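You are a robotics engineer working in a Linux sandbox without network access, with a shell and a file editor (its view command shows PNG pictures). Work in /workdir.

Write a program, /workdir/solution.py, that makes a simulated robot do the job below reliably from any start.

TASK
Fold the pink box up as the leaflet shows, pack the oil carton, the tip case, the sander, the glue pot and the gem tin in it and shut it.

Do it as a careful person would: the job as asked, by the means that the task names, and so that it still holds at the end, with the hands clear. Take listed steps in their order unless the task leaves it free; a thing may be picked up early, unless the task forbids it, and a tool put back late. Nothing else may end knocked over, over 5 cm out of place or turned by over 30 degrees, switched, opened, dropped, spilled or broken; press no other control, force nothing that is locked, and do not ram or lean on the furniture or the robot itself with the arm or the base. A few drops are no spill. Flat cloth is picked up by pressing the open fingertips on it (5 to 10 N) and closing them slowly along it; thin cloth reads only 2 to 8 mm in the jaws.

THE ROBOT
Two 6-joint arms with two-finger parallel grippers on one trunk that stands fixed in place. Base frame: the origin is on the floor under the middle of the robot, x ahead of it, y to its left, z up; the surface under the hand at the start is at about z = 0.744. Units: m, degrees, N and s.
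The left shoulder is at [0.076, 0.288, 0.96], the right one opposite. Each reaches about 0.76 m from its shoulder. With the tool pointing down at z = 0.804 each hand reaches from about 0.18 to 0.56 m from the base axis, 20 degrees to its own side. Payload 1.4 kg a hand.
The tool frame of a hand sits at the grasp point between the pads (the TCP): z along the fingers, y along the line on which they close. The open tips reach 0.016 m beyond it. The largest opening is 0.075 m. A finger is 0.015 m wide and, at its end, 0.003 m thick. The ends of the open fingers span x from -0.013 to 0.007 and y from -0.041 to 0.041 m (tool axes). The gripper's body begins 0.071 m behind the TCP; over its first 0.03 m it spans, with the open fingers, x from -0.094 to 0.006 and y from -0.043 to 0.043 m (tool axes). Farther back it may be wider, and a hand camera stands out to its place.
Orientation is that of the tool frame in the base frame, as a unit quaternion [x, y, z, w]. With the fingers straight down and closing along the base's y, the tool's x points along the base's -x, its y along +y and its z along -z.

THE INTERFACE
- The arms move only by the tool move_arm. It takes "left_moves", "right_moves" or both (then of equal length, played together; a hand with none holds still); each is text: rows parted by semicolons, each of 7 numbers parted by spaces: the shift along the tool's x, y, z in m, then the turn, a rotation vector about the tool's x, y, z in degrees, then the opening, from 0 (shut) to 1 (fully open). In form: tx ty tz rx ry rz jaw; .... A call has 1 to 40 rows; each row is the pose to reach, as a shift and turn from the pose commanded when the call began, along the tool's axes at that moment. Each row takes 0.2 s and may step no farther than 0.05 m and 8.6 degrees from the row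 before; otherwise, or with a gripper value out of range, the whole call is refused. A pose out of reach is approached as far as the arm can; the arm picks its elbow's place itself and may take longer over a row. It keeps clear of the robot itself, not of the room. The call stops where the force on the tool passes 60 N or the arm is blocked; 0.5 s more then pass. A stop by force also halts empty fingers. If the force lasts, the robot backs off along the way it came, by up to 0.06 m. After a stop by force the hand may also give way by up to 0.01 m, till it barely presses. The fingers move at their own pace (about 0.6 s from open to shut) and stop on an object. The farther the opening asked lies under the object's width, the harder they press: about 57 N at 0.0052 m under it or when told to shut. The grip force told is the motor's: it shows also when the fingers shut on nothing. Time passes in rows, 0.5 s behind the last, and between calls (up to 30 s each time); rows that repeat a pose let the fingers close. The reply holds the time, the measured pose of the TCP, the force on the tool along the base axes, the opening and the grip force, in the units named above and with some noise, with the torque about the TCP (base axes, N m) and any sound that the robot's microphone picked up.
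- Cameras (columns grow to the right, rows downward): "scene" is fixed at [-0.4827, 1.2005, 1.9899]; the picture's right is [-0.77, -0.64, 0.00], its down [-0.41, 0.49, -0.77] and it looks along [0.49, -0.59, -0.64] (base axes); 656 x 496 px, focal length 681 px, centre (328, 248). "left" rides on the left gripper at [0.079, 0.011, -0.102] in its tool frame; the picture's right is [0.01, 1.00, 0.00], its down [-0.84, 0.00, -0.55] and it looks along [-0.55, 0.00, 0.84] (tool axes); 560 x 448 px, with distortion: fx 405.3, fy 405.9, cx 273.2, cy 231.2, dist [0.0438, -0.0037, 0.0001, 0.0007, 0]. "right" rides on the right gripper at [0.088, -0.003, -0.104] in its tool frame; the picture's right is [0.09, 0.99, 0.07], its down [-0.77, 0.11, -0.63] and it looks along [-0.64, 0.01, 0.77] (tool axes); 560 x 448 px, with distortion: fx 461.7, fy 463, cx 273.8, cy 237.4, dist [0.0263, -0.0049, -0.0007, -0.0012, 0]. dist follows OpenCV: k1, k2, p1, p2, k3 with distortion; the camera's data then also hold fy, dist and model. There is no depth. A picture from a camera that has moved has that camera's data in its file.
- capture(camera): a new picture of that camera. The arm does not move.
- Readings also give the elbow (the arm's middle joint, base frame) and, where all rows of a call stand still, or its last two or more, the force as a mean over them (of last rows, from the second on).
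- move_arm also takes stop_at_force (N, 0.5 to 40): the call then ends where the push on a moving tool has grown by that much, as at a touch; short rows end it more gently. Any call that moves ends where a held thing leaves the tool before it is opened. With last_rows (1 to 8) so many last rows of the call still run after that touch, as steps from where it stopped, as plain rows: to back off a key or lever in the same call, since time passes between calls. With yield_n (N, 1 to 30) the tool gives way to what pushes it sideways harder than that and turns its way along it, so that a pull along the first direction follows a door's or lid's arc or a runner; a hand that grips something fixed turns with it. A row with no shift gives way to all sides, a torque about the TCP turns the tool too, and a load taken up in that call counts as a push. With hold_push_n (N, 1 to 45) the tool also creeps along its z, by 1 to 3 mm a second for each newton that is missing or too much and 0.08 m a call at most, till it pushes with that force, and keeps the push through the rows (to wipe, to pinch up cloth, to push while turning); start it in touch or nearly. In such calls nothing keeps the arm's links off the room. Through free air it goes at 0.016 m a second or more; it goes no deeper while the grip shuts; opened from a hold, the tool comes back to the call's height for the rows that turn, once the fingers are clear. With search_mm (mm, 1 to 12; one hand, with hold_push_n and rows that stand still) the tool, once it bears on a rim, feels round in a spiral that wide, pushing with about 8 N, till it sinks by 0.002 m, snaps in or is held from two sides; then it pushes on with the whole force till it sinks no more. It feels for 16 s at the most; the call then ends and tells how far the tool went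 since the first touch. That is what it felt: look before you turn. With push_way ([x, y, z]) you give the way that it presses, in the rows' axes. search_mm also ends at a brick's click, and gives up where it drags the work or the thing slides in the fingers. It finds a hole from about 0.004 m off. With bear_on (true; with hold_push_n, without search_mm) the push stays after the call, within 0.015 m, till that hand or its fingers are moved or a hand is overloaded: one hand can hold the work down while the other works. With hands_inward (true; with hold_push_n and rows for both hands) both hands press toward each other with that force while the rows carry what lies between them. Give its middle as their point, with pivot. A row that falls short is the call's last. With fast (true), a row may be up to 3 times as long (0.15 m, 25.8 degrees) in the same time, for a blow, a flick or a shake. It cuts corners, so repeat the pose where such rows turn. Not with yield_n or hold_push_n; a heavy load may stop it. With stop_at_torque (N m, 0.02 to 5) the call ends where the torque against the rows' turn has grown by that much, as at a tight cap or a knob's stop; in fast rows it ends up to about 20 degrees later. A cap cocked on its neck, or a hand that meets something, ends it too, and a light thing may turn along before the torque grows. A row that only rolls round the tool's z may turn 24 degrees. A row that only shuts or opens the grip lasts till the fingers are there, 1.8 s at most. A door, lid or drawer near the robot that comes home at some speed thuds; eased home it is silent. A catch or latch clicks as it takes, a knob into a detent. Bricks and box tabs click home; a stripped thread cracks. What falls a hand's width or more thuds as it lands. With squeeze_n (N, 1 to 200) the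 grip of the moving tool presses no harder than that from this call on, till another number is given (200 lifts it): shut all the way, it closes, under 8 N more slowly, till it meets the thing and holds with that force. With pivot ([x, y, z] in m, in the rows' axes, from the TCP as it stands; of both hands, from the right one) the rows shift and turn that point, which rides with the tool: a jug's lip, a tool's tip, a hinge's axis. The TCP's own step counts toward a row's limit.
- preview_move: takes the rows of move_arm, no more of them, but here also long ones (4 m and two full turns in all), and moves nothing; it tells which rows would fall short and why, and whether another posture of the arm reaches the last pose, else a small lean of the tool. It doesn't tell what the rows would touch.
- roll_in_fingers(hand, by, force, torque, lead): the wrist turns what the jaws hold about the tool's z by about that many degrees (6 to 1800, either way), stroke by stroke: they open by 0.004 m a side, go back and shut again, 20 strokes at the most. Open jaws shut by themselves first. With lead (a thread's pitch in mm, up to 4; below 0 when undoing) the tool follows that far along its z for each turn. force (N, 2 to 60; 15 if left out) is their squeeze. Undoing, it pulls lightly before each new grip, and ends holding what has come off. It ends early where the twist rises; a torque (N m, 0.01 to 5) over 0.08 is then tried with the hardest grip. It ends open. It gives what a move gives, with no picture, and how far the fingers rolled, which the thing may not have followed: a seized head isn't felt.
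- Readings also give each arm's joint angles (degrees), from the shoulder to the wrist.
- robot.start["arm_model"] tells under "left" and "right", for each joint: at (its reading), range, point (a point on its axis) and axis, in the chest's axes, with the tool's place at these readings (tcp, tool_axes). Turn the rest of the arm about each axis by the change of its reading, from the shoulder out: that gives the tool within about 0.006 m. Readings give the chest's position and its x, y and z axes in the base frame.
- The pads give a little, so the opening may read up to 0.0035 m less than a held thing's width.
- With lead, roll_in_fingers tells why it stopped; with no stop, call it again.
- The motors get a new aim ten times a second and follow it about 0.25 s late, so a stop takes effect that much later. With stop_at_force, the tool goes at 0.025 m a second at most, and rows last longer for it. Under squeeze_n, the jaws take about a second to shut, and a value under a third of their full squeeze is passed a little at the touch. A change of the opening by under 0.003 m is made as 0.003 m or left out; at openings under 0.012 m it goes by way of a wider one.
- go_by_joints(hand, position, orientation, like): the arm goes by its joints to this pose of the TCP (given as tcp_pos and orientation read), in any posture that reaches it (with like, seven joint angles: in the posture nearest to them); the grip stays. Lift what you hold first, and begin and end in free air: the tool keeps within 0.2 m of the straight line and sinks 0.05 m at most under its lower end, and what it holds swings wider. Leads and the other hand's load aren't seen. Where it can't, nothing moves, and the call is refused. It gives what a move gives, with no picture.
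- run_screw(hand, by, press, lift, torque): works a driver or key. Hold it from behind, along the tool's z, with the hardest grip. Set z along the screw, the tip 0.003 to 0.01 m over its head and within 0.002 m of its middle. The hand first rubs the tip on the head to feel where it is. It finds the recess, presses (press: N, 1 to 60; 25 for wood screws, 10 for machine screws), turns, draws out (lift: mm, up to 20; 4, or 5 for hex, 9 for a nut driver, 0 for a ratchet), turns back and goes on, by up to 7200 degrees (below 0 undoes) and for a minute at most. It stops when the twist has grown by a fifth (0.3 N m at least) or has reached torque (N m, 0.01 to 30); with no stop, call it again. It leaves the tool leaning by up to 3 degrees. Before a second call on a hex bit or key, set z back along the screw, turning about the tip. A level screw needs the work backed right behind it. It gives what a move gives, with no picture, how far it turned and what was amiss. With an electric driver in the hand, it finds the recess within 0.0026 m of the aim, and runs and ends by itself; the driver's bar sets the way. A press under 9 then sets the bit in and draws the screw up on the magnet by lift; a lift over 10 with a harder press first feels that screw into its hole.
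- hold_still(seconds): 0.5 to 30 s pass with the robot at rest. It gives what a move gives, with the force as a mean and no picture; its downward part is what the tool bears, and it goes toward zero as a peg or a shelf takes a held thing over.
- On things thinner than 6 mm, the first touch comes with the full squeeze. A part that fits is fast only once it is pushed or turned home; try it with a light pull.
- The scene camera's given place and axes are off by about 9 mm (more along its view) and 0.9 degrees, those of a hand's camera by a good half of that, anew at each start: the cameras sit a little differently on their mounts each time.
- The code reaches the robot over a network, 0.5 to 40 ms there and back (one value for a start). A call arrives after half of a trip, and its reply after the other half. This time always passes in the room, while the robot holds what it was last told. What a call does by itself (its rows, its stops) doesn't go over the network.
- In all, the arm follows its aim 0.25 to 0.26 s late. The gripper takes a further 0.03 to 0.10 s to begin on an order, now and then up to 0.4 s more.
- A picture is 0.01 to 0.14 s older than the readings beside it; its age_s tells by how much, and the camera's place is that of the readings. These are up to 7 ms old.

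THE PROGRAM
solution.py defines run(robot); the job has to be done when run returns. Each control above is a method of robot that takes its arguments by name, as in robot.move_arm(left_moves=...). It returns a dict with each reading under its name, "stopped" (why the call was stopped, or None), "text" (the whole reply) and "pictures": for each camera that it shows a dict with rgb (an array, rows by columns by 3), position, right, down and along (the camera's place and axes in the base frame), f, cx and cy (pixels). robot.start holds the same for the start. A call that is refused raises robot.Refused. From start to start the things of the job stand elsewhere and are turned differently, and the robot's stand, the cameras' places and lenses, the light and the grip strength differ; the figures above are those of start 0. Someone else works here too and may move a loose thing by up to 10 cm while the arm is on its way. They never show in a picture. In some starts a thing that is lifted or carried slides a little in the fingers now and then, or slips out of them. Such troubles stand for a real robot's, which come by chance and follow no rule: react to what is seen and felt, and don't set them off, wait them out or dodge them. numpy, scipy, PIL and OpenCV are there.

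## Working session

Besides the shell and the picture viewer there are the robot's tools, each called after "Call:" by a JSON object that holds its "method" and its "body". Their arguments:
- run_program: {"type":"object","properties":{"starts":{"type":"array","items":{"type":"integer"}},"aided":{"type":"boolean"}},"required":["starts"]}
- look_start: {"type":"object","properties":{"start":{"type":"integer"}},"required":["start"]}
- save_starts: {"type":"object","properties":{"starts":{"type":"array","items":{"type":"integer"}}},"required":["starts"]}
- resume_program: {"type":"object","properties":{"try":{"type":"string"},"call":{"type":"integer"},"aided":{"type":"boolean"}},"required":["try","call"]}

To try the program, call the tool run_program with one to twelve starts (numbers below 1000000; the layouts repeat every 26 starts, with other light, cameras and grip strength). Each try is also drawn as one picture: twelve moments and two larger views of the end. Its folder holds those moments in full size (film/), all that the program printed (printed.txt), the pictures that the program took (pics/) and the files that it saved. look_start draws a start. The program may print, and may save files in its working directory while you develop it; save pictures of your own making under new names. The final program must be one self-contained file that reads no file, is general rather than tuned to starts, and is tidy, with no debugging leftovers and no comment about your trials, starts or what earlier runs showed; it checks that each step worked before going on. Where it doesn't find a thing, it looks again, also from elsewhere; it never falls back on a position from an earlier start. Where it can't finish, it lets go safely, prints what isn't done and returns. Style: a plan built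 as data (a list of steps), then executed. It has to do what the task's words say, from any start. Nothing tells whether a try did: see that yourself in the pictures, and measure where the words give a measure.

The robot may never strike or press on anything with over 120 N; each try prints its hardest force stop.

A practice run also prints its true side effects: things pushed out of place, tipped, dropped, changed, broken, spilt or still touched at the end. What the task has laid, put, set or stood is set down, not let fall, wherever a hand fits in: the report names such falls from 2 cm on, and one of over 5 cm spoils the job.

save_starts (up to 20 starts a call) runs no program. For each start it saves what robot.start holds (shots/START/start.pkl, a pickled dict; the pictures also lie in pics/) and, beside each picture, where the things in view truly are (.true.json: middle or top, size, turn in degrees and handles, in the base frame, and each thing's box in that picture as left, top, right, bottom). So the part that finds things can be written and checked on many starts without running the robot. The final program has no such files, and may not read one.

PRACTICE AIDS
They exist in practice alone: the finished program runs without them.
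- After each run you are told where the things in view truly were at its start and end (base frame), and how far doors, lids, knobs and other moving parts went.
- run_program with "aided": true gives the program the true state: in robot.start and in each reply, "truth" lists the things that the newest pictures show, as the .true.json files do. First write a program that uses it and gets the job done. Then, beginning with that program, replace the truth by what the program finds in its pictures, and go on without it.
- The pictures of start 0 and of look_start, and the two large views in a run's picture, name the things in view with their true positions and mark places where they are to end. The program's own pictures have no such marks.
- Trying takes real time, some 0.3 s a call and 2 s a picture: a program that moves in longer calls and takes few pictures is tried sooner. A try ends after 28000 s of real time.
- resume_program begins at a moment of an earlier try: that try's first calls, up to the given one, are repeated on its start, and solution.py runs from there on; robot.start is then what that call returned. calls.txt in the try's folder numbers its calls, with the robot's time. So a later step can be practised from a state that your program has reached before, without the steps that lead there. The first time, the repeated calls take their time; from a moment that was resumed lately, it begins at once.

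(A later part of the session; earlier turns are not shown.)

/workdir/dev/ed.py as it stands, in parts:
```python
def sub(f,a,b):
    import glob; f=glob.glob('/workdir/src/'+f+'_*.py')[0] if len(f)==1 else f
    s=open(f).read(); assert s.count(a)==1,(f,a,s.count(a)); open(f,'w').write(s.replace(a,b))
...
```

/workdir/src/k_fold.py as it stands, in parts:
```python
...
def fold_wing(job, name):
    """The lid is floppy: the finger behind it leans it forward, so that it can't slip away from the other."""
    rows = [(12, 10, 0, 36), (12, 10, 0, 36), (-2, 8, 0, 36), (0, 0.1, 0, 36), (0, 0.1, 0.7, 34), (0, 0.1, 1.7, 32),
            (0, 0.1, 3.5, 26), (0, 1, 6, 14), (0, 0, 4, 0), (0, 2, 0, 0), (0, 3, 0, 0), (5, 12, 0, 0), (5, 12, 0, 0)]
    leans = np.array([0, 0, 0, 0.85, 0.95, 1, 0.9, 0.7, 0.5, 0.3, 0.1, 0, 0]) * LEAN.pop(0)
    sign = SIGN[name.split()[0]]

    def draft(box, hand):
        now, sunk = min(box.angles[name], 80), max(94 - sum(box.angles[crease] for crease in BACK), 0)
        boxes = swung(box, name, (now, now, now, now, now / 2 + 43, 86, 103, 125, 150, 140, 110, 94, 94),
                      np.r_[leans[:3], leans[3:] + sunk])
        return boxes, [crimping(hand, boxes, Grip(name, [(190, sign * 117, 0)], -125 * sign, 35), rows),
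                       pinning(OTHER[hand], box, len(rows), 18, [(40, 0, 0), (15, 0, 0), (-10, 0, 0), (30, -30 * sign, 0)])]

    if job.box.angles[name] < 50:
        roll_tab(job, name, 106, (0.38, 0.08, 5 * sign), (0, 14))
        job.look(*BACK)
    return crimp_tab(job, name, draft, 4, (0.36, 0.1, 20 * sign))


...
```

```bash
cd /workdir && cat dev/h.py dev/mk.py dev/ed.py dev/show.sh; cat src/a_head.py src/c_rig.py
```

```text
# ---------------- dev harness ----------------
import builtins, pickle, time, base64, zlib, traceback
np.set_printoptions(precision=4, suppress=True, linewidth=200)
_f=open('log.txt','w')
def print(*a): builtins.print(*a,file=_f,flush=True)
def S(a,k=1,d=0): return ','.join(('%.'+str(d)+'f')%(x*k) for x in np.ravel(a))
SH={'left side':'LS','right side':'RS','left front ear':'LFE','right front ear':'RFE','left back ear':'LBE','right back ear':'RBE','front wall':'FW','wall top':'WT','inner wall':'IW','back wall':'BW','lid':'LID','left wing':'LW','right wing':'RW','flap':'FL'}
def tname(n): return n.replace('pink box ','').replace('lid wing','wing').replace('lid flap','flap')
class D: patch=''; rej=0; previews=[]; brief=False; state=None; stop=None; verbose=(); snap=(); step=None; job=None; log=[]; states={}; then=None; tries=None
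def plain(o):
    if type(o).__name__ in ('Box','Block','Aim','Good'): return ('@',type(o).__name__,{k:plain(getattr(o,k)) for k in o.__dataclass_fields__})
    if isinstance(o,dict): return {k:plain(v) for k,v in o.items()}
    return o.copy() if isinstance(o,(np.ndarray,set,list)) else o
def fancy(o):
    if isinstance(o,tuple) and len(o)==3 and isinstance(o[0],str) and o[0]=='@': return globals()[o[1]](**fancy(o[2]))
    if isinstance(o,dict): return {k:fancy(v) for k,v in o.items()}
    return o.copy() if isinstance(o,(np.ndarray,set,list)) else o
def getstate(j): return {n:{k:plain(v) for k,v in vars(o).items() if k not in ('rig','eyes','planner','robot','reply','arm','random')} for n,o in dict(j=j,rig=j.rig,eyes=j.eyes,planner=j.planner).items()}
def setstate(j,s):
    for n,o in dict(j=j,rig=j.rig,eyes=j.eyes,planner=j.planner).items(): vars(o).update(fancy(s[n]))
    for h in HANDS: j.rig.arm[h].shift=j.eyes.known[j.eyes.errors(h)][12:15]
class Spy:
    keys=['t','chest position','chest axes']+[h+'_'+k for h in HANDS for k in 'tcp_pos,orientation,contact_force,ft_torque,gripper_width,grip_force,joint angles,elbow'.split(',')]
    def __init__(s,robot): s.r=robot; s.start=dict(robot.start); s.Refused=robot.Refused; s.last=robot.start; s.T={}; s.n=0; s.when={}; s.moved=0; s.see(robot.start)
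    def see(s,r):
        for t in r.get('truth',[]): s.T[tname(t['name'])]=t; s.when[tname(t['name'])]=s.n
    def fresh(s,k): return s.when.get(k,-1)>=s.moved
    def __getattr__(s,n):
        def f(**kw):
            s.n+=1; r=getattr(s.r,n)(**kw)
            if n in ('move_arm','hold_still','go_by_joints'): s.moved=s.n
            s.see(r)
            if n=='capture': D.log.append(dict(n=s.n,h=kw['camera'],pic={k:v for k,v in r['pictures'][kw['camera']].items() if k!='rgb'},truth=r.get('truth'),read={k:v for k,v in s.last.items() if k not in('pictures','truth')},state=getstate(D.job),step=D.step))
            elif n!='preview_move':
                s.last=r
                ex=[l for l in r['text'].split('\n') if l.split(':')[0] not in s.keys and 'joints allow' not in l and 'stops so far' not in l and 'mean force' not in l]
                if ex: print('  !!',s.n,*[e[:110] for e in ex])
            else: D.rej+='fall short' in r['text']; D.previews.append((dict(D.job.rig.sent),kw,r['text']))
            return r
        return f
def wrapm(cls,name):
    def deco(g):
        f=getattr(cls,name); setattr(cls,name,lambda *a,**k: g(f,*a,**k)); return g
    return deco
SEEN={}
def tangles(sp,est=None):
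    out=[]
    for k,a in SH.items():
        t=sp.T[k]['now'] if sp.fresh(k) else None; e=est[k] if est else None
        old=SEEN.get((k,est is None),(0,0))
        if (t is not None and abs(t-old[0])>2.5) or (est and abs(e-old[1])>2.5):
            SEEN[k,est is None]=(old[0] if t is None else t,e); out.append(a+'='+('%.0f/'%e if est else '')+('?' if t is None else '%.0f'%t))
    return ' '.join(out)
@wrapm(Job,'adopt')
def _(f,j,box,share):
    sp=j.rig.robot; t=sp.T.get('pink box'); d=''
    if t and sp.fresh('pink box'): d='d %s,%.1f'%(S(box.origin-t['centre'],1000),wrap(box.turn-t['yaw']-90))+(' tilt%d'%t['tilt'] if t['tilt']>1 else '')
    print('  %s v%d %.2f (%s,%.0f)'%(traceback.extract_stack()[-3].name,len(D.log),share,S(box.origin[:2],1000),box.turn),d,tangles(sp,box.angles)); return f(j,box,share)
@wrapm(Job,'choose')
def _(f,p,boxes,strokes):
    r=f(p,boxes,strokes); D.costs.append(r[0]); return r
D.costs=[]
@wrapm(Job,'stand')
def _(f,j,draft,*a):
    D.costs=[]; D.rej=0; t=time.process_time(); D.move=getattr(draft,'__qualname__','front').split('.')[0]; print(' >',D.move,'#%d'%j.rig.robot.n); r=f(j,draft,*a); print('  .stand',list(r[2] or '-')[0],S(D.costs[:24],1,1).replace('inf','-'),'rej%d'%D.rej,'%.0fs'%(time.process_time()-t)); return r
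D.move=None
@wrapm(Job,'shift')
def _(f,j,goal): print('  shift to',S(goal.origin[:2],1000),'%.0f'%goal.turn); m=D.move; D.move='shift'; f(j,goal); D.move=m
@wrapm(Rig,'move')
def _(f,rig,aims,*a,**k):
    if D.move not in D.verbose: return f(rig,aims,*a,**k)
    W={h:w if isinstance(w,list) else [w] for h,w in aims.items()}; box=D.job.box; B=rot(Z,box.turn); sp=rig.robot
    for i in range(max(map(len,W.values()))):
        f(rig,{h:w[min(i,len(w)-1)] for h,w in W.items()},*a,**k)
        for c in D.snap: sp.capture(camera=list(W)[0] if c=='hand' else c)
        if D.brief: print('    ',S((rig.where(list(W)[0])-rig.aim[list(W)[0]].about(TIP).at)@B,1000),tangles(sp),'\\'); continue
        print('    %d'%sp.n,*['%s %s e%s g%.1f'%(h[0],S((rig.aim[h].about(TIP).at-box.origin)@B,1000),S((rig.where(h,rig.aim[h].point)-rig.aim[h].at)@B,1000),rig.gap(h)*1000) for h in W],tangles(sp))
@wrapm(Rig,'travel')
def _(f,rig,route,aims):
    f(rig,route,aims)
    for h in aims:
        e=rig.where(h)-rig.aim[h].about(TIP).at
        if np.linalg.norm(e)>0.012: print('  off',h,S(e,1000))
_sight=sight
def sight(j,views):
    seen=_sight(j,views); sp=j.rig.robot; o=[]
    for k,g in seen.items():
        t=sp.T.get(k); b=sp.T.get('pink box')
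        o.append(k[:3]+(' %s,%.0f'%(S((g.origin-t['centre'])[:2],1000),0 if g.round else wrap(g.turn-t['yaw'],180)) if t and sp.fresh(k) else ' ('+S(g.origin[:2],1000)+')'))
        if floor_at(j,g.origin)==j.planner.table+CARD: o.append('IN '+S(((g.origin-j.box.origin)@rot(Z,j.box.turn))[:2],1000))
    print('  sight v%d'%len(D.log),*o); return seen
@wrapm(Job,'expect')
def _(f,j,hand,*a):
    if not .0018<j.rig.gap(hand)<.0025: print('    gap %.1f'%(j.rig.gap(hand)*1000),'\\')
    f(j,hand,*a)
@wrapm(Rig,'gap')
def _(f,rig,hand):
    if traceback.extract_stack(limit=3)[0].name=='crimp_tab': print('    gap %.1f'%(f(rig,hand)*1000))
    return f(rig,hand)
@wrapm(Rig,'settle')
def _(f,rig,hand,aims,*a):
    r=f(rig,hand,aims,*a); print('    settle',S(r[-1].at-aims[-1].at,1000),'e',S(rig.where(hand,aims[-1].point)-aims[-1].at,1000),'\\'); return r
def mark(j): D.states[j.rig.robot.n]=getstate(j)
@wrapm(Job,'look')
def _(f,j,*a,**k): f(j,*a,**k); mark(j)
def run(robot):
    sp=Spy(robot)
    if D.state:
        n,st,start=pickle.loads(zlib.decompress(base64.b85decode(D.state))); sp.n=n; now=sp.start; sp.start=start
    j=D.job=Job(sp)
    if D.state: j.rig.reply=now; setstate(j,st); exec(D.patch)
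    try:
        for step in PLAN:
            if step.subject==D.stop: break
            if step.subject in j.achieved: continue
            D.step=step.subject; mark(j); print('==',step.subject,'#%d t%.0f cpu%.0f'%(sp.n,sp.last['t'],time.process_time()))
            if not carry_out(j,replace(step,tries=D.tries or step.tries)): print('GAVE UP',step.subject); j.let_go(); D.then=None; break
        mark(j); print('== end #%d t%.0f cpu%.0f'%(sp.n,sp.last['t'],time.process_time()))
        if D.then: D.then(j); mark(j); print('== then #%d'%sp.n)
    except Exception: print(traceback.format_exc()[-700:])
    start={k:({c:{a:b for a,b in p.items() if a!='rgb'} for c,p in v.items()} if k=='pictures' else v) for k,v in sp.start.items() if k!='truth'}
    pickle.dump(dict(previews=D.previews,log=D.log,states=D.states,start=start),open('log.pkl','wb'))
"""python3 dev/mk.py [RUN:CALL] ['python settings' | file.py]..."""
import sys,glob,pickle,zlib,base64,re,os
os.chdir('/workdir'); s=''.join(open(f).read() for f in sorted(glob.glob('src/*.py')))
if sys.argv[1:]!=['final']:
    s+=open('dev/h.py').read()
    for a in sys.argv[1:]:
        if re.fullmatch(r'\w+:\d+',a):
            r,n=a.split(':'); L=pickle.load(open('runs/%s/log.pkl'%r,'rb'))
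            if int(n) not in L['states']: sys.exit(str(list(L['states'])))
            s+='D.state=%r\n'%base64.b85encode(zlib.compress(pickle.dumps((int(n),L['states'][int(n)],L['start']))))
        else: s+=(open(a).read() if a.endswith('.py') else a)+'\n'
open('solution.py','w').write(s); compile(s,'solution.py','exec')
def sub(f,a,b):
    import glob; f=glob.glob('/workdir/src/'+f+'_*.py')[0] if len(f)==1 else f
    s=open(f).read(); assert s.count(a)==1,(f,a,s.count(a)); open(f,'w').write(s.replace(a,b))
def redef(f,name,new):
    import glob,re; f=glob.glob('/workdir/src/'+f+'_*.py')[0] if len(f)==1 else f
    s=open(f).read(); m=re.search(r'^( *)(def|class) '+name+r'\b',s,re.M); ind=len(m[1])
    e=re.compile(r'\n+(?= {0,%d}\S)'%ind).search(s,m.end()); j=e.start() if e else len(s.rstrip('\n'))
    open(f,'w').write(s[:m.start()]+new.strip('\n')+s[j:] if new else s[:m.start()].rstrip('\n')+s[j:])
cd /workdir; date; N=${1:-$(ls runs | tail -1 | cut -d_ -f1)}; for R in runs/${N}*; do echo "##### $R"; python3 -c "
import re,sys; sys.stdout.write(re.sub(r' *\\\\\n    +',' | ',open('$R/log.txt').read()))" | uniq | grep -v "${2:-zzzz}" | cut -c1-${3:-400}; done
"""Fold the pink mailer box as its leaflet shows, pack the five goods and shut the lid."""
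import re
from contextlib import contextmanager, suppress
from copy import copy
from dataclasses import dataclass, field, replace
from functools import cached_property, partial
from itertools import cycle, islice, repeat

import cv2
import numpy as np
from scipy.linalg import block_diag
from scipy.ndimage import map_coordinates
from scipy.optimize import approx_fprime, least_squares
from scipy.spatial.transform import Rotation

HANDS = ("left", "right")
OTHER = {"left": "right", "right": "left"}
SIGN = {"left": 1, "right": -1}
X, Y, Z = np.eye(3)
DOWN = np.diag([-1.0, 1.0, -1.0])
TIP = np.array([-0.003, 0.0, 0.016])  # middle of the fingertips, tool axes
OPENING = 0.075
TABLE = 0.744  # nominal height; the cameras measure it


class Failed(Exception):
    """A step could not be brought to its end."""


def rot(axis, degrees):
    """Rotation matrix about a unit axis; an array of angles gives a stack of them."""
    a = np.radians(np.asarray(degrees, float))[..., None, None]
    k = np.cross(np.eye(3), axis)
    return np.eye(3) + np.sin(a) * k + (1 - np.cos(a)) * (k @ k)


def rotvec(matrix):
    return Rotation.from_matrix(matrix).as_rotvec()


def unrotvec(vector):
    return Rotation.from_rotvec(vector).as_matrix()


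def unit(vectors):
    return vectors / (np.linalg.norm(vectors, axis=-1, keepdims=True) + 1e-12)


def grid(*ranges):
    """Every combination of the ranges' values, as one flat array for each range."""
    return [values.ravel() for values in np.meshgrid(*ranges, indexing="ij")]


def wrap(degrees, period=360):
    return (degrees + period / 2) % period - period / 2


def heading(vector):
    return np.degrees(np.arctan2(vector[1], vector[0]))


def attitude(azimuth, tilt, roll=0):
    """Tool axes with the fingers tilted from straight down toward an azimuth, then rolled."""
    return rot(Z, azimuth) @ rot(Y, -np.asarray(tilt)) @ rot(Z, roll) @ DOWN


@dataclass
class Aim:
    """Where a point of the tool is to be, and the force with which it is to push there.

    While a move is being chosen, places and axes are stacks: one entry for each candidate."""

    at: np.ndarray
    axes: np.ndarray
    jaw: float = 0.0
    force: np.ndarray = field(default_factory=lambda: np.zeros(3))
    point: np.ndarray = field(default_factory=TIP.copy)

    def about(self, point):
        return replace(self, at=self.at + self.axes @ (point - self.point), point=point)

    def shifted(self, by):
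        return replace(self, at=self.at + by, force=np.zeros(3))

    def carried(self, old, new):
        """The same aim at a box that has since been moved."""
        turn = rot(Z, new.turn - old.turn)
        return replace(self, at=new.origin + (self.at - old.origin) @ turn.T, axes=turn @ self.axes)

    def pick(self, index):
        return replace(self, at=self.at[index] if self.at.ndim > 1 else self.at, axes=self.axes[index])

    @property
    def pose(self):
        return self.at - self.axes @ self.point, self.axes


class Rig:
    """Both arms, commanded by aims in the base frame."""

    FRICTION = np.array([0.1, 0.5, 0.25, 0.3, 0.2, 0.3])  # degrees by which a joint trails

    def __init__(self, robot):
        self.robot, self.reply = robot, robot.start
        self.arm = {h: Arm(robot.start, h) for h in HANDS}
        self.offset = {h: np.zeros(6) for h in HANDS}  # true joint angles less their readings
        self.sent = {h: self.reading(h) for h in HANDS}
        self.lead = {h: np.zeros(6) for h in HANDS}
        self.aim = {h: Aim(self.where(h), self.axes(h), 1.0) for h in HANDS}
        self.squeeze, self.clicks = 200, 0
        self.adrift = False  # after a stop, the poses that the robot counts from are known only roughly

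    def reading(self, hand):
        return (np.array(self.reply[hand + "_tcp_pos"]),
                Rotation.from_quat(self.reply[hand + "_orientation"]).as_matrix())

    def joints(self, hand):
        arm, (tcp, axes) = self.arm[hand], self.reading(hand)
        q = arm.inverse(tcp + arm.shift, axes)[0]
        return q + arm.sag(q)

    def axes(self, hand):
        return self.arm[hand].forward(self.joints(hand) + self.offset[hand])[1]

    def where(self, hand, point=TIP):
        tcp, axes = self.arm[hand].forward(self.joints(hand) + self.offset[hand])
        return tcp + axes @ point

    def gap(self, hand):
        return self.reply[hand + "_gripper_width"]

    def course(self, hand, first, last, rows):
        """Poses to command on the straight way between two aims."""
        arm, first = self.arm[hand], first.about(last.point)
        s = np.linspace(0, 1, rows + 1)[:, None]
        at = first.at + s * (last.at - first.at)
        axes = first.axes @ unrotvec(s * rotvec(first.axes.T @ last.axes))
        q = arm.inverse(at - axes @ last.point, axes)[0]
        return self.command(hand, q, arm.strain(q, at, first.force + s * (last.force - first.force)),
                            first.jaw + s[:, 0] * (last.jaw - first.jaw))

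    def command(self, hand, q, strain, jaws):
        """Poses to command so that the joints, soft and with friction, pass through these angles."""
        steps, q = np.diff(q, axis=0), (q + strain)[1:]
        for k, step in enumerate(steps):
            self.lead[hand] = np.clip(self.lead[hand] + 2 * step, -self.FRICTION, self.FRICTION)
            q[k] += self.lead[hand]
        return list(zip(*self.commanded(hand, q), jaws[1:]))

    def commanded(self, hand, q):
        """The pose to ask for, so that the joints' aims are truly these angles."""
        arm = self.arm[hand]
        q = q - arm.sag(q) - self.offset[hand]
        tcp, axes = arm.forward(np.clip(q, arm.limits[:, 0] + 0.5, arm.limits[:, 1] - 0.5))
        return tcp - arm.shift, axes

    def travel(self, route, aims):
        """Take the arms through rows of joint angles (left, then right) to these aims."""
        if self.adrift:
            self.anchor()
        poses = {h: self.command(h, route[:, HANDS.index(h)], 0, [a.jaw] * len(route)) for h, a in aims.items()}
        self.aim.update(aims)
        self.send(poses)

    def move(self, aims, speed=0.08, rows=1):
        """Take each hand through its aim or list of aims, in at least so many rows for each."""
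        ways = {h: a if isinstance(a, list) else [a] for h, a in aims.items()}
        poses = {h: [] for h in ways}
        for k in range(max(map(len, ways.values()))):
            ends = {h: way[min(k, len(way) - 1)] for h, way in ways.items()}
            need = [rows]
            for h, end in ends.items():
                now = self.aim[h].about(end.point)
                need += [np.linalg.norm(end.at - now.at) / (0.2 * speed),
                         np.degrees(np.linalg.norm(rotvec(now.axes.T @ end.axes))) / 7.5,
                         np.linalg.norm(end.force - now.force) / 5]
            for h, end in ends.items():
                poses[h] += self.course(h, self.aim[h], end, int(np.ceil(max(need))))
                self.aim[h] = end
        self.send(poses)

    def settle(self, hand, aims, speed=0.06):
        """Go through these aims, set off by as much as the hand is now off its aim. Returns them as sent."""
        miss = self.aim[hand].at - self.where(hand, self.aim[hand].point)
        aims = [replace(aim, at=aim.at + miss) for aim in aims]
        self.move({hand: aims}, speed, 3)
        return aims

    def spell(self, hand, poses):
        """Rows of text for poses; the rotation vectors run on smoothly beyond half a turn."""
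        (origin, axes), last, rows = self.sent[hand], np.zeros(3), []
        for place, turned, jaw in poses:
            turn = np.degrees(rotvec(axes.T @ turned))
            last = min(turn, turn - 360 * turn / max(np.linalg.norm(turn), 1e-9), key=lambda t: np.linalg.norm(t - last))
            rows.append(" ".join(f"{v:.5f}" for v in (*(place - origin) @ axes, *last, jaw)))
        return "; ".join(rows)

    def allows(self, route, ways):
        """Whether the robot's own check lets the arms take this route and then these ways."""
        moves = {}
        for h, way in ways.items():
            q = [*route[np.linspace(0, len(route) - 1, 7).astype(int)[1:], HANDS.index(h)],
                 *(self.arm[h].led(aim) for aim in way[::1 + len(way) // 35])]
            moves[h + "_moves"] = self.spell(h, [(*self.commanded(h, row), way[0].jaw) for row in q])
        try:
            return "fall short" not in self.robot.preview_move(**moves)["text"]
        except self.robot.Refused:
            return False

    def send(self, poses):
        """Play commanded poses, split so that no row and no call is too long."""
        count = max(map(len, poses.values()))
        rows, before = [], dict(self.sent)
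        for row in zip(*(poses.get(h, [(*self.sent[h], self.aim[h].jaw)] * count) for h in HANDS)):
            row = dict(zip(HANDS, row))
            steps = {h: (p - before[h][0], rotvec(before[h][1].T @ r)) for h, (p, r, _) in row.items()}
            parts = 1 + int(max(max(np.linalg.norm(d) / 0.049, np.degrees(np.linalg.norm(t)) / 8.4)
                                for d, t in steps.values()))
            for s in np.arange(1, parts + 1) / parts:
                rows.append({h: (before[h][0] + s * d, before[h][1] @ unrotvec(s * t), row[h][2])
                             for h, (d, t) in steps.items()})
            before = row
        for k in range(0, len(rows), 40):
            moves = {h + "_moves": self.spell(h, [row[h] for row in rows[k:k + 40]]) for h in HANDS}
            self.reply = self.robot.move_arm(**moves, squeeze_n=self.squeeze)
            self.sent = {h: pose[:2] for h, pose in rows[k:k + 40][-1].items()}
            self.clicks += self.reply["text"].count("click")
            if self.reply["stopped"] or "out of reach" in self.reply["text"]:
                return self.carry_on(rows[k:])

    def carry_on(self, rows):
        """After a call that ended early: go on if only the card has left the fingers."""
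        why = self.reply["stopped"] or "a pose was out of reach"
        harmless = re.search(r"row (\d+).*left the tool", why)
        self.sent, self.adrift = {h: self.reading(h) for h in HANDS}, True
        if not harmless:
            self.relax()
            raise Failed(why)
        self.send({h: [row[h] for row in rows[int(harmless[1]) - 1:]] for h in HANDS})

    def anchor(self):
        """Command the last poses outright."""
        with suppress(self.robot.Refused):
            for h, (place, axes) in self.sent.items():
                self.reply = self.robot.go_by_joints(hand=h, position=place.tolist(), like=self.reply[h + "_joint angles"],
                                                     orientation=Rotation.from_matrix(axes).as_quat().tolist())
            self.adrift = False

    def relax(self):
        """Command both hands to where they are."""
        self.sent = {h: self.reading(h) for h in HANDS}
        self.aim = {h: Aim(self.where(h), self.axes(h), min(self.gap(h) / OPENING, 1)) for h in HANDS}
        self.anchor()

    def wait(self, seconds):
        self.reply = self.robot.hold_still(seconds=seconds)
```

```bash
cd /workdir && cat src/d_box.py src/e_plan.py; cat tmp/w2.py tmp/w5.py
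```

```text
def mirrored(outline):
    return [(u, -v) for u, v in outline[::-1]]


def make_panels():
    """The blank's panels: parent, a point of the crease, the way out from it, and the outline.

    Flat coordinates: u toward the lid, v to the left, from the middle of the floor."""
    across = {
        "floor": (None, 0, 1, [(76.7, 96.5), (-76.5, 96.5)]),
        "front wall": ("floor", -76.5, -1, [(-76.5, 96.5), (-124.5, 96.5)]),
        "wall top": ("front wall", -124.5, -1, [(-124.5, 94.5), (-131.2, 94.5)]),
        "inner wall": ("wall top", -131.2, -1, [(-131.2, 94), (-179, 92), (-179, 70), (-182, 68),
                                                (-182, 39), (-179, 37)]),
        "back wall": ("floor", 76.7, 1, [(125, 96.5), (76.7, 96.5)]),
        "lid": ("back wall", 125, 1, [(268, 93), (125, 93)]),
        "flap": ("lid", 268, 1, [(306, 75.5), (268, 86)]),
    }
    panels = {name: (parent, u * X, way * X, half + mirrored(half))
              for name, (parent, u, way, half) in across.items()}
    paired = {
        "side": ("floor", 96.5 * Y, Y, [(73.3, 96.5), (73.3, 145), (-73.3, 145), (-73.3, 96.5)]),
        "front ear": ("side", -73.3 * X, -X, [(-73.3, 99.5), (-73.3, 143), (-116, 143), (-134, 133), (-134, 99.5)]),
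        "back ear": ("side", 73.3 * X, X, [(128, 99.5), (128, 132.5), (110, 143), (73.3, 143), (73.3, 99.5)]),
        "wing": ("lid", 93 * Y, Y, [(260, 93), (244, 131.5), (174, 131.5), (150, 119.5), (135, 107), (130, 93)]),
    }
    for hand, sign in SIGN.items():
        flip = np.array([1, sign, 1])
        for name, (parent, crease, way, outline) in paired.items():
            panels[f"{hand} {name}"] = (f"{hand} {parent}" if parent in paired else parent, crease * flip,
                                        way * flip, outline if sign > 0 else mirrored(outline))
    return {name: Panel(parent, crease / 1000, way, np.pad(outline, ((0, 0), (0, 1))) / 1000)
            for name, (parent, crease, way, outline) in panels.items()}


@dataclass
class Panel:
    parent: str
    crease: np.ndarray
    way: np.ndarray
    outline: np.ndarray

    @cached_property
    def hinge(self):
        return np.cross(self.way, Z)

    @cached_property
    def border(self):
        """Points along the outline, and the way out of the panel at each."""
        points, ways = [], []
        for a, b in zip(self.outline, np.roll(self.outline, -1, 0)):
            count = int(np.linalg.norm(b - a) / 0.005)
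            points += [a + (b - a) * (k + 0.5) / count for k in range(count)]
            ways += [unit(np.cross(b - a, Z))] * count
        return np.array(points), np.array(ways)


def cut_edges(name):
    """Both ends of each of a panel's edges that is no crease, and the way out of the panel there."""
    ends = np.stack([PANELS[name].outline, np.roll(PANELS[name].outline, -1, 0)], 1)
    for other, panel in PANELS.items():
        if name in (other, panel.parent):
            ends = ends[np.abs((ends - panel.crease) @ panel.way).max(1) > 0.001]
    return ends, np.cross(ends[:, 1] - ends[:, 0], Z)


PANELS = make_panels()
CUTS = {name: cut_edges(name) for name in PANELS}
CARD = 0.003


@dataclass
class Block:
    """A cuboid, given by a frame and two opposite corners in it."""

    turn: np.ndarray
    shift: np.ndarray
    low: np.ndarray
    high: np.ndarray

    def distance(self, points):
        local = self.turn.T @ points.reshape(-1, 3).T - (self.shift @ self.turn + (self.low + self.high) / 2)[:, None]
        beyond = np.maximum(np.abs(local) - (self.high - self.low)[:, None] / 2, 0)
        return np.sqrt((beyond * beyond).sum(0)).reshape(points.shape[:-1])


@dataclass
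class Box:
    """Where the box lies (middle of its floor, heading of the lid) and how far each crease is folded."""

    origin: np.ndarray
    turn: float
    angles: dict = field(default_factory=lambda: dict.fromkeys(PANELS, 0.0))

    def folded(self, angles):
        return replace(self, angles={**self.angles, **angles})

    @cached_property
    def frames(self):
        """Turn and shift that take each panel's flat coordinates to the base frame."""
        frames = {"floor": (rot(Z, self.turn), self.origin)}
        for name, panel in list(PANELS.items())[1:]:
            turn, shift = frames[panel.parent]
            after = turn @ cv2.Rodrigues(panel.hinge * np.radians(self.angles[name]))[0]
            frames[name] = after, shift + (turn - after) @ panel.crease
        return frames

    def frame(self, name):
        return self.frames[name]

    def nudged(self, by, names):
        """The box shifted along x and y, turned, and folded further at the named creases."""
        return Box(self.origin + [by[0], by[1], 0], self.turn + by[2],
                   {**self.angles, **{name: self.angles[name] + more for name, more in zip(names, by[3:])}})

    def possible(self, names):
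        return all((-45 if "ear" in name else -8) < self.angles[name] < (93 if name in ("front wall", "back wall") else 110)
                   for name in names)

    def moved(self, x, y, turn):
        return replace(self, origin=np.array([x, y, self.origin[2]]), turn=turn)

    @cached_property
    def rim(self):
        """Points along all its edges."""
        return np.vstack([self.place(name, panel.border[0][::3]) for name, panel in PANELS.items()])

    def place(self, name, flat):
        turn, shift = self.frame(name)
        return np.asarray(flat) @ turn.T + shift

    def slab(self, name):
        outline = PANELS[name].outline
        return Block(*self.frame(name), outline.min(0) - CARD / 2 * Z, outline.max(0) + CARD / 2 * Z)


@dataclass
class Stroke:
    """Candidates for one hand's way: its aims, what each candidate costs, and the panels it may touch."""

    hand: str
    aims: list
    cost: np.ndarray
    touches: tuple = ()
    margin: float = 0.0  # room to leave beyond the usual


def shortfall(room, wanted):
    """Penalty that is 0 with the wanted room, 1 with none, and grows fast beyond."""
    lack = np.maximum(1 - room / wanted, 0)
    return lack ** 2 + 4 * np.maximum(lack - 0.8, 0)


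class Planner:
    """Chooses poses and routes that keep the arms clear of each other, the box and the room."""

    BODY = [Block(np.eye(3), np.zeros(3), np.array(low), np.array(high)) for low, high in (
        ((-0.13, -0.4, 0.86), (0.14, 0.4, 0.93)), ((-0.08, -0.08, 0), (0.08, 0.08, 1.8)),
        ((0, 0.25, 0.92), (0.17, 0.35, 1.05)), ((0, -0.35, 0.92), (0.17, -0.25, 1.05)))]
    USABLE = 6.0  # highest cost of a way that may be taken
    WANTED = np.where(np.arange(len(Arm.RADII)) < Arm.FINGERS, 0.008, 0.02)

    def __init__(self, rig):
        self.rig, self.obstacles, self.table = rig, {}, TABLE
        self.random = np.random.default_rng(0)

    def clearance(self, balls, box, touches=()):
        """Free room around each ball."""
        room = balls[..., 2] - self.table
        for name in touches:
            room = np.minimum(room, (box.slab(name) if name in PANELS else self.obstacles[name]).distance(balls))
        if touches:
            room[..., Arm.RADII < 0.009] = 1
        for block in (*self.BODY, *(b for n, b in self.obstacles.items() if n not in touches),
                      *(box.slab(name) for name in PANELS if name not in touches)):
            room = np.minimum(room, block.distance(balls))
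        return room - Arm.RADII

    @staticmethod
    def gap(first, second):
        """Least room between two arms' balls."""
        big = (Arm.RADII > 0.007) | (Arm.RADII < 0.0035)
        a, b, radii = first[..., big, :], second[..., big, :], Arm.RADII[big]
        squares = (a * a).sum(-1)[..., None] + (b * b).sum(-1)[..., None, :] - 2 * a @ np.swapaxes(b, -1, -2)
        return (np.sqrt(np.abs(squares)) - radii[:, None] - radii).min((-1, -2))

    def rate(self, stroke, boxes, keep):
        """The best candidates of a stroke: index, cost, and the balls as they stand and as commanded."""
        arm = self.rig.arm[stroke.hand]
        q, room = map(np.array, zip(*(arm.inverse(*aim.pose) for aim in stroke.aims)))
        cost = stroke.cost + shortfall(room.min(0), 10) + (((q[0] - self.rig.joints(stroke.hand)) / 500) ** 2).sum(1)
        best = np.argsort(cost + 0.3 * self.random.random(len(cost)))[:np.clip((cost < cost.min() + 2).sum(), keep, 800)]
        cost, worst, balls = cost[best], 0, []
        for joints, aim, box in zip(q[:, best], (aim.pick(best) for aim in stroke.aims), boxes):
            led = joints + arm.strain(joints, aim.at, aim.force) - self.rig.offset[stroke.hand]
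            balls.append([arm.balls(joints, aim.jaw), arm.balls(led, aim.jaw) - arm.shift])
            ends = np.minimum(led - arm.limits[:, 0], arm.limits[:, 1] - led).min(-1)
            body = np.min([block.distance(balls[-1][1]) - Arm.RADII for block in self.BODY], (0, 2))
            near = shortfall(self.clearance(balls[-1][0], box, stroke.touches), self.WANTED + stroke.margin).max(-1)
            worst = np.maximum(worst, near + shortfall(ends, 4) + shortfall(body, 0.03))
        order = np.argsort(cost + worst)[:keep]
        return best[order], (cost + worst)[order], np.moveaxis(np.array(balls, np.float32), 2, 0)[order]

    def ranking(self, boxes, strokes):
        """Costs and ways of the usable pairs of two strokes' candidates, the best first."""
        index, cost, balls = self.rate(strokes[0], boxes, 12)
        if cost[0] > self.USABLE:
            return
        others, extra, beside = self.rate(strokes[1], boxes, 120)
        total, checked = cost[:, None] + extra + 0.15, set()
        while total.min() < self.USABLE:
            i, k = np.unravel_index(total.argmin(), total.shape)
            if i in checked:
                yield total[i, k], {s.hand: [aim.pick(n) for aim in s.aims] for s, n in zip(strokes, (index[i], others[k]))}
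                total[i] = total[:, k] = np.inf
            else:
                gaps = self.gap(balls[i], beside).min(1) - [0, 0.012]
                total[i] += shortfall(gaps, np.array([0.035, 0.018])).max(-1) - 0.15
                checked.add(i)

    def crowding(self, box, poses, front):
        """Penalty for the box at poses (x, y, heading) near other things or over the table's edge."""
        places = np.concatenate([poses[..., :2], np.full_like(poses[..., :1], box.origin[2])], -1)
        rim = (box.rim - box.origin) @ rot(Z, box.turn - poses[..., 2]) + places[..., None, :]
        room = np.min([block.distance(rim).min(-1) for block in self.obstacles.values()], 0)
        return shortfall(room, 0.03) + shortfall(poses[..., 0] - front - 0.04, 0.03)

    def path(self, box, goal, front):
        """States of the box on a free way over the table, and how much worse that is than its ends."""
        ends = np.array([[*b.origin[:2], b.turn] for b in (box, goal)])
        s = np.linspace(0, 1, 9)[:, None]
        bulges = np.c_[tuple(grid((0, -0.03, 0.03, -0.06), (0, -0.03, 0.03), (0, -12, 12)))]
        poses = ends[0] + s * (ends[1] - ends[0]) + 4 * s * (1 - s) * bulges[:, None]
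        bad = self.crowding(box, poses, front)
        price = bad.max(1) - bad[:, [0, -1]].max(1)
        best = np.argmin(price + np.abs(bulges) @ [2, 2, 0.005])
        return [box.moved(*pose) for pose in poses[best]], price[best]

    def stations(self, box, wish, front):
        """Free places for the box, spreading out from the wished one."""
        poses = np.c_[tuple(grid(np.arange(0.3, 0.53, 0.02), np.arange(0, 0.31, 0.02), range(-60, 81, 10)))]
        bad, scale = self.crowding(box, poses, front), np.array([0.04, 0.07, 20])
        score = np.linalg.norm((poses - wish) / scale, axis=1) + 4 * bad + 100 * (bad > 0.7)
        for _ in range(16):
            best = np.argmin(score)
            if score[best] < 100 and self.path(box, box.moved(*poses[best]), front)[1] < 1.5:
                yield box.moved(*poses[best])
            score += 3 * np.exp(-(((poses - poses[best]) / scale) ** 2).sum(1))

    def route(self, aims, box):
        """Rows of joint angles that take the hands to these aims through free air."""
        rig = self.rig
        ends = np.array([[rig.arm[h].inverse(*a.get(h, rig.aim[h]).pose)[0] for h in HANDS] for a in ({}, aims)])
        moving = np.array([[h in aims] for h in HANDS])

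        def curve(bulges, count):
            s = np.linspace(0, 1, count)[:, None, None]
            bulge = (1 - s) * bulges[:, :1] + s * bulges[:, 1:]
            return ends[0] + s * (ends[1] - ends[0]) + 4 * s * (1 - s) * bulge

        def price(bulges):
            q = curve(bulges, 26)
            balls = [rig.arm[h].balls(q[:, :, k], max(rig.aim[h].jaw, aims.get(h, rig.aim[h]).jaw))
                     for k, h in enumerate(HANDS)]
            bad = shortfall(self.gap(*balls), 0.04)
            for k, h in enumerate(HANDS):
                if h in aims:
                    low, high = rig.arm[h].limits.T
                    bad += shortfall(np.minimum(q[:, :, k] - low, high - q[:, :, k]).min(-1), 5)
                    bad += shortfall(self.clearance(balls[k], box).min(-1), 0.025)
            return np.maximum(bad - bad[:, [0, -1]].max(1, keepdims=True), 0).sum(1)

        best, spread = np.zeros((1, 2, 2, 6)), 16
        for _ in range(6 if price(best)[0] > 0.02 else 0):
            tries = best + spread * moving * self.random.normal(size=(60, 2, 2, 6)) * np.linspace(0, 1, 60)[:, None, None, None]
            best, spread = tries[[np.argmin(price(tries) + (tries ** 2).sum((1, 2, 3)) / 2e4)]], spread * 0.8
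        fine = curve(best, 200)[0]
        way = np.r_[0, np.cumsum((np.abs(np.diff(fine, axis=0)) / [6, 7, 7, 8, 8, 8]).max((1, 2)))]
        eased = (1 - np.cos(np.linspace(0, np.pi, int(way[-1] * 1.2) + 4))) / 2
        return fine[np.minimum(np.searchsorted(way, eased * way[-1]), 199)], price(best)[0]
exec(open('dev/dry.py').read().split("if __name__")[0])
class Got(Exception): pass
def grab(f):
    h=Job.holding
    def g(j,d,s): raise Got(d)
    Job.holding=g
    try: f()
    except Got as e: return e.args[0]
    finally: Job.holding=h
def base(n=0):
    j=world(n); j.planner.obstacles={'x':Block(np.eye(3),np.array([5.,5,5]),-X,X)}
    j.box=j.box.folded({**dict.fromkeys(LOCKED,90),'left back ear':92,'right back ear':92,'back wall':50,'lid':44}); return j
def table(j,d,title,xs=(.34,.38,.44),ys=(.08,.14,.22),hs=(-40,-20,0,20,40)):
    o=[title]
    for x in xs:
        o.append('  x%.2f '%x+' | '.join(' '.join((lambda c:'%s%.1f'%(list(c[2])[0][0],c[0]) if c[2] else '  - ')(j.cheapest(d(j.box.moved(x,y,t),h) for h in HANDS)) for t in hs) for y in ys))
    print('\n'.join(o),flush=True)
def job(a):
    name,now,peak=a; j=base(); j.box=j.box.folded({name:now,**({'left wing':92} if 'right' in name else {})})
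    table(j,grab(lambda:roll_tab(j,name,peak,None,(0,7))),str(a))
if __name__=='__main__' and sys.argv[0].endswith('w2.py'):
    import multiprocessing as mp; mp.Pool(2).map(job,[(w+' wing',n,p) for n,p in ((0,85),(48,132),(0,122)) for w in HANDS],1)
exec(open('tmp/w2.py').read().split("def job(a)")[0])
def job(a):
    global LEAN
    name,L,bw,lid=a; LEAN=[L]; j=base(); j.box=j.box.folded({name:59,'back wall':bw,'lid':lid,**({'left wing':92} if 'right' in name else {})}); sign=SIGN[name.split()[0]]
    table(j,grab(lambda:fold_wing(j,name)),str(a),xs=(.35,.40),hs=np.array((10,20,30,40,60))*sign)
import multiprocessing as mp; mp.Pool(2).map(job,[(w+' wing',*p) for p in ((36,49,45),(46,49,45),(36,39,38)) for w in HANDS],1)
```

```bash
cd /workdir && python3 - <<'E'
exec(open('dev/ed.py').read())
sub('k',"leans = np.array([0, 0, 0, 0.85, 0.95, 1, 0.9, 0.7, 0.5, 0.3, 0.1, 0, 0]) * LEAN.pop(0)","leans = np.array([0, 0, 0, 25, 28, 30, 27, 21, 15, 9, 3, 0, 0])")
E
python3 dev/mk.py 087_start13:597 'D.stop="flap"; D.verbose=("fold_wing",); D.brief=True; D.tries=3; D.snap=("scene",)'; cat src/l_pack.py src/m_shut.py
```

```text
GOODS = ("oil carton", "tip case", "sander", "glue pot", "gem tin")
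# Places on the floor (mm) that leave room for the fingers, the wings and the flap.
CUBOID_SLOTS = [(29, -41, 0), (29, 37, 0), (-21, 40, 0)]
TIN_SLOTS = [(-21, -21, 0), (-21, -62, 0)]


def free_slots(job, good):
    slots = np.array(TIN_SLOTS if good.round else CUBOID_SLOTS) / 1000
    taken = sum((other.block.distance(slots) < 0.01 for other in job.packed.values()), np.zeros(len(slots)))
    return slots[taken == taken.min()] + CARD / 2 * Z


def floor_at(job, place):
    place = np.r_[place[:2], job.box.origin[2]]
    on_board, in_box = (block.distance(place) < 0.001 for block in (job.planner.obstacles["board"], job.box.slab("floor")))
    return job.planner.table + (CARD if in_box else BOARD * on_board)


def tick_off(job):
    """Count as packed what lies in the box, clear of where the wings and the flap come down."""
    for name, good in list(job.goods.items()):
        inside = replace(good, origin=(good.origin - job.box.origin) @ rot(Z, job.box.turn),
                         turn=0 if good.round else good.turn - job.box.turn)
        u, v, _ = inside.corners.T
        if -0.058 < u.min() and u.max() < 0.08 and abs(v).max() < 0.089:
            forget(job, name)
            job.packed[name] = inside


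def sight(job, views):
    """Note the unpacked goods that the views show, and return them."""
    seen = {name: good for view in views for name, good in find_goods(view, partial(floor_at, job)).items()
            if name not in job.packed}
    job.goods |= seen
    job.planner.obstacles |= {name: good.block for name, good in seen.items()}
    return seen


def forget(job, name):
    del job.planner.obstacles[name]
    return job.goods.pop(name)


def seek(job, name, *first):
    """Look for a thing: at the given places, then on and around the board and the box."""
    board, box = job.planner.obstacles["board"], job.box.origin
    board.high[2] = BOARD  # from now on each thing on it is kept clear of singly
    around = [board.shift + board.turn @ (x, y, 0) for x, y in ((0, 0), (0.13, 0), (-0.13, 0), (0, 0.1), (0, -0.1))]
    for place, swing in zip((*first, *around, (board.shift + box) / 2, box), cycle((-30, 10))):
        with suppress(Failed):
            if name in sight(job, job.pictures([box, place], swing, 78)[:2]):
                return tick_off(job)
    raise Failed("it is nowhere to be seen")


def effort(job, name):
    """The cost of the best way to pick a thing up."""
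    return min(job.planner.rate(picking(h, job.goods[name]), repeat(job.box), 1)[1][0] for h in HANDS)


def draw_nearer(job, name):
    """Rake a thing toward the end of the board that the arm reaches best."""
    board, good, foot = job.planner.obstacles["board"], job.goods[name], job.rig.arm["right"].points[0]
    goal = min((board.shift + board.turn[:, 0] * x for x in (-0.1, 0, 0.1)), key=lambda place: np.linalg.norm(place - foot))
    strokes = [raking(h, name, good, 0.07 * unit((goal - good.origin) * (1 - Z))) for h in HANDS]
    hand, way, _ = job.engage(job.cheapest(
        ([job.box] * 5, [stroke, job.viewer(OTHER[stroke.hand], job.box.origin, 5)]) for stroke in strokes))
    forget(job, name)
    job.rig.move({hand: way[1]})
    job.rig.settle(hand, way[2:], 0.04)
    seek(job, name, way[3].at)


def stow(job, name):
    """Take a thing with a light grip, set it down in its slot and see where it lies."""
    def draft(box, hand):
        return [box] * 8, [packing(hand, planned, box, free_slots(job, planned)), job.viewer(OTHER[hand], box.origin, 8)]

    rig, planned = job.rig, job.goods[name]
    hand, way, _ = job.engage(job.stand(draft, (0.34, 0.04, -25)))
    box = job.box
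    job.glance()
    forget(job, name)
    good = sight(job, [job.eyes.take(hand)]).get(name)
    if not good or np.linalg.norm(good.origin - planned.origin) > 0.02 or abs(wrap(good.turn - planned.turn, 180)) > 15:
        raise Failed(f"the {name} is not where it was")
    good = replace(forget(job, name), turn=planned.turn + wrap(good.turn - planned.turn, 180))
    _, above, hover, grasp, lifted = (aim.carried(planned, good) for aim in way[:5])
    over, low, laid = (replace(aim.carried(box, job.box), jaw=0) for aim in way[5:])

    rig.squeeze = 12
    rig.move({hand: [above, hover]})
    grasp = rig.settle(hand, [hover.shifted(-0.004 * Z), grasp])[-1]
    rig.move({hand: replace(grasp, jaw=0)}, rows=6)
    job.expect(hand, 0.012, 0.045, f"the fingers missed the {name}")
    rig.move({hand: replace(lifted, jaw=0)})
    rig.travel(job.planner.route({hand: over}, job.box)[0], {hand: over})
    job.expect(hand, 0.012, 0.045, f"the {name} has slipped out")
    rig.move({hand: low})
    laid = rig.settle(hand, [replace(laid, force=-Z)], 0.04)[-1]
    jaw = (rig.gap(hand) + 0.012) / OPENING
    rig.move({hand: [replace(laid, jaw=jaw), replace(over, jaw=jaw)]}, rows=5)
    rig.squeeze = 200
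    seek(job, name, job.box.origin, laid.at)


def pack(job, name):
    """A thing that is hard to get at waits for the easier ones; if it lies far off, it is drawn nearer."""
    if name not in job.goods | job.packed:
        seek(job, name)
    if name not in job.packed:
        efforts = {other: effort(job, other) for other in job.goods}
        first = name if efforts[name] < 0.7 else min(efforts, key=efforts.get)
        far = np.linalg.norm((job.goods[first].origin - job.rig.arm["right"].points[0])[:2]) > 0.52
        (draw_nearer if far and efforts[first] > 0.7 else stow)(job, first)
    return name in job.packed


SHUT = {"back wall": 88, "lid": 92, "flap": 88}


def on_lid(opening, along, above=0, push=(0, 0)):
    """The inner fingertip on the lid, at a distance from its crease; the outer one hangs before the flap."""
    back, down = rot(Z, -opening)[:2, 0], -rot(Z, -opening)[:2, 1]
    return Row((153.2, 48.3) - along * back - (above + 1.5) * down, 17, 45, push @ np.array([back, down]), 1)


def tuck_draft(box, hand):
    """One hand swings the lid over and then backs the box up. The other stops the box from sliding,
    then takes the lid over and tucks the flap in."""
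    def swing(angles, push=0, off=4):
        place, normal = riding(angles, [48.3, 25], off)
        return Row(place, 42, 0, push * normal)

    def stop(place, push=0):
        return Row(place, 42, 0, (push, 0))

    wall, lid, flap = (box.angles[name] for name in (*BACK, "flap"))
    over = swing((90, 64), 5.5)
    moments = [  # back wall, lid and flap; the hand behind; the hand in front
        ((wall, lid, flap), swing((wall, lid), off=45), stop((-45, 75))),
        ((wall, lid, flap), swing((wall, lid), off=15), stop((-15, 25))),
        ((wall, lid, flap), swing((wall, lid)), stop((-4, 25))),
        ((65, 47, flap), swing((65, 47), 2), stop((-4, 25), 1)),
        ((80, 53, flap), swing((80, 53), 3.5), stop((-4, 25), 1.5)),
        ((90, 70, flap), over, stop((-4, 25), 1)),
        ((90, 70, flap), over, stop((-40, 60))),
        ((90, 70, flap), over, on_lid(23, 150, 45)),
        ((90, 70, flap), over, on_lid(23, 130, 20)),
        ((90, 70, flap), over, on_lid(23, 130)),
        ((86, 72, flap), stop((-15, 70)), on_lid(23, 130)),
        ((86, 72, flap), stop((-17, 36)), on_lid(23, 130)),
        ((86, 72, flap), stop((-7, 36)), on_lid(23, 119)),
        ((86, 72, 90), stop((-7, 36), 2.5), on_lid(23, 107, 0, (3.5, 0))),
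        ((86, 72, 108), stop((-7, 36), 4), on_lid(22, 99, 0, (5, 0))),
        ((86, 82, 105), stop((-7, 36), 4), on_lid(12, 100, 0, (5, 1))),
        ((86, 82, 95), stop((-7, 36)), on_lid(12, 120)),
        ((86, 88, 92), stop((-17, 36)), on_lid(5, 122, 0, (0, 3))),
        ((86, 88, 92), stop((-45, 75)), on_lid(5, 130, 60)),
    ]
    states, behind, before = zip(*moments)
    return [box.folded(dict(zip((*BACK, "flap"), state))) for state in states], [
        across(hand, box, "front wall", before, (*FRONT, *FRONT_EARS, "lid", "flap"), range(-30, 31, 10)),
        across(OTHER[hand], box, "back wall", behind, (*BACK, "left back ear", "right back ear"), range(-60, 61, 15), (-20, 0, 20))]


def press_lid(job):
    """Ease the lid down till it is flush with the walls; the flap's friction keeps it there."""
    shut = job.box.folded(SHUT)
    hand, way, _ = job.engage(job.cheapest(
        ([shut] * 3, [pinning(h, shut, 3, 0, [(250, 0, 0)], "lid"), job.viewer(OTHER[h], shut.origin, 3)]) for h in HANDS))
    for push in range(12):
        job.rig.move({hand: replace(way[2].shifted(0.002 * Z), force=-push * Z)}, 0.04, 2)
        if job.rig.where(hand)[2] < way[2].at[2] + 0.003:
            break
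    job.rig.move({hand: way[0]})
    job.box = shut


def shut_lid(job, name):
    if job.box.angles[name] < 70:
        hand, before, behind = job.engage(job.stand(tuck_draft, (0.38, 0.1, 60)))
        job.rig.move({hand: before, OTHER[hand]: behind}, 0.06, 4)
        job.box = job.box.folded({**SHUT, name: 84})
        job.look(*BACK)
    if job.box.angles[name] >= 70:
        press_lid(job)
        job.look(*BACK)
    return sum(job.box.angles[crease] for crease in BACK) > 176
```

Call:
{"method": "resume_program", "body": {"try": "087_start13", "call": 597, "aided": true}}

```text
start 13: the program ran to its end; ended at 999 s after 126 calls; force stops 0; side effects: none; picture: runs/090_start13/film.png
truly, at the start (base frame, m): pink box middle [0.435, 0.23, 0.75], turned -12.0 degrees; oil carton middle [0.592, -0.161, 0.766], turned 64.0 degrees; pink box inside top [0.435, 0.232, 0.751], turned -12.0 degrees; tip case middle [0.533, -0.151, 0.765], turned 48.0 degrees; sander middle [0.501, -0.097, 0.766], turned 57.0 degrees; glue pot middle [0.429, -0.122, 0.766], turned -1.0 degrees; gem tin middle [0.426, -0.069, 0.766], turned 41.0 degrees; pink box left front ear middle [0.296, 0.154, 0.75], turned to -0.0 degrees (shut 90.0, open 0.0); pink box wall top middle [0.409, 0.105, 0.75], turned to -0.0 degrees (shut 90.0, open 0.0); pink box front wall middle [0.415, 0.132, 0.75], turned to -0.0 degrees (shut 90.0, open 0.0); pink box left side middle [0.317, 0.255, 0.75], turned to -0.0 degrees (shut 90.0, open 0.0); pink box inner wall middle [0.404, 0.079, 0.75], turned to -0.0 degrees (shut 90.0, open 0.0); pink box left back ear middle [0.337, 0.353, 0.75], turned to 0.0 degrees (shut 90.0, open 0.0); pink box right front ear middle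 [0.533, 0.106, 0.75], turned to -0.0 degrees (shut 90.0, open 0.0); pink box back wall middle [0.455, 0.329, 0.75], turned to -0.0 degrees (shut 90.0, open 0.0); pink box right side middle [0.553, 0.206, 0.75], turned to 0.0 degrees (shut 90.0, open 0.0)
truly, at the end (base frame, m): pink box middle [0.384, 0.144, 0.75], turned -100.0 degrees; oil carton middle [0.592, -0.161, 0.766], turned 64.0 degrees; pink box inside top [0.386, 0.143, 0.751], turned -100.0 degrees; tip case middle [0.533, -0.151, 0.765], turned 48.0 degrees; sander middle [0.501, -0.097, 0.766], turned 57.0 degrees; glue pot middle [0.429, -0.122, 0.766], turned -1.0 degrees; gem tin middle [0.426, -0.069, 0.766], turned 41.0 degrees; pink box lid flap middle [0.478, 0.127, 0.949], turned to -8.7 degrees (shut 90.0, open 0.0); pink box right lid wing middle [0.45, 0.04, 0.859], turned to 93.3 degrees (shut 90.0, open 0.0); pink box wall top middle [0.312, 0.156, 0.798], turned to 83.2 degrees (shut 90.0, open 0.0); pink box lid middle [0.484, 0.126, 0.858], turned to 45.5 degrees (shut 90.0, open 0.0); pink box right side middle [0.368, 0.049, 0.774], turned to 90.3 degrees (shut 90.0, open 0.0); pink box left lid wing middle [0.481, 0.219, 0.859], turned to 94.8 degrees (shut 90.0, open 0.0); pink box right front ear middle [0.3, 0.09, 0.774], turned to 89.6 degrees (shut 90.0, open 0.0); pink box inner wall middle [0.315, 0.156, 0.775], turned to 95.9 degrees (shut 90.0, open 0.0); pink box front wall middle [0.308, 0.157, 0.774], turned to 89.4 degrees (shut 90.0, open 0.0)
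truly, parts that move: pink box left front ear turns from 90 (shut) to 0 (open) degrees: -0 at the start, -0 to -0 on the way, -0 at the end; pink box wall top turns from 90 (shut) to 0 (open) degrees: -0 at the start, -0 to 83.2 on the way, 83.2 at the end; pink box front wall turns from 90 (shut) to 0 (open) degrees: -0 at the start, -0 to 89.5 on the way, 89.4 at the end; pink box left side turns from 90 (shut) to 0 (open) degrees: -0 at the start, -0 to 91.6 on the way, 91.6 at the end; pink box inner wall turns from 90 (shut) to 0 (open) degrees: -0 at the start, -0 to 96.1 on the way, 95.9 at the end; pink box left back ear turns from 90 (shut) to 0 (open) degrees: 0 at the start, 0 to 93.3 on the way, 93.2 at the end; pink box right front ear turns from 90 (shut) to 0 (open) degrees: -0 at the start, -0 to 89.6 on the way, 89.6 at the end; pink box back wall turns from 90 (shut) to 0 (open) degrees: -0 at the start, -0 to 67.5 on the way, 49.8 at the end
```

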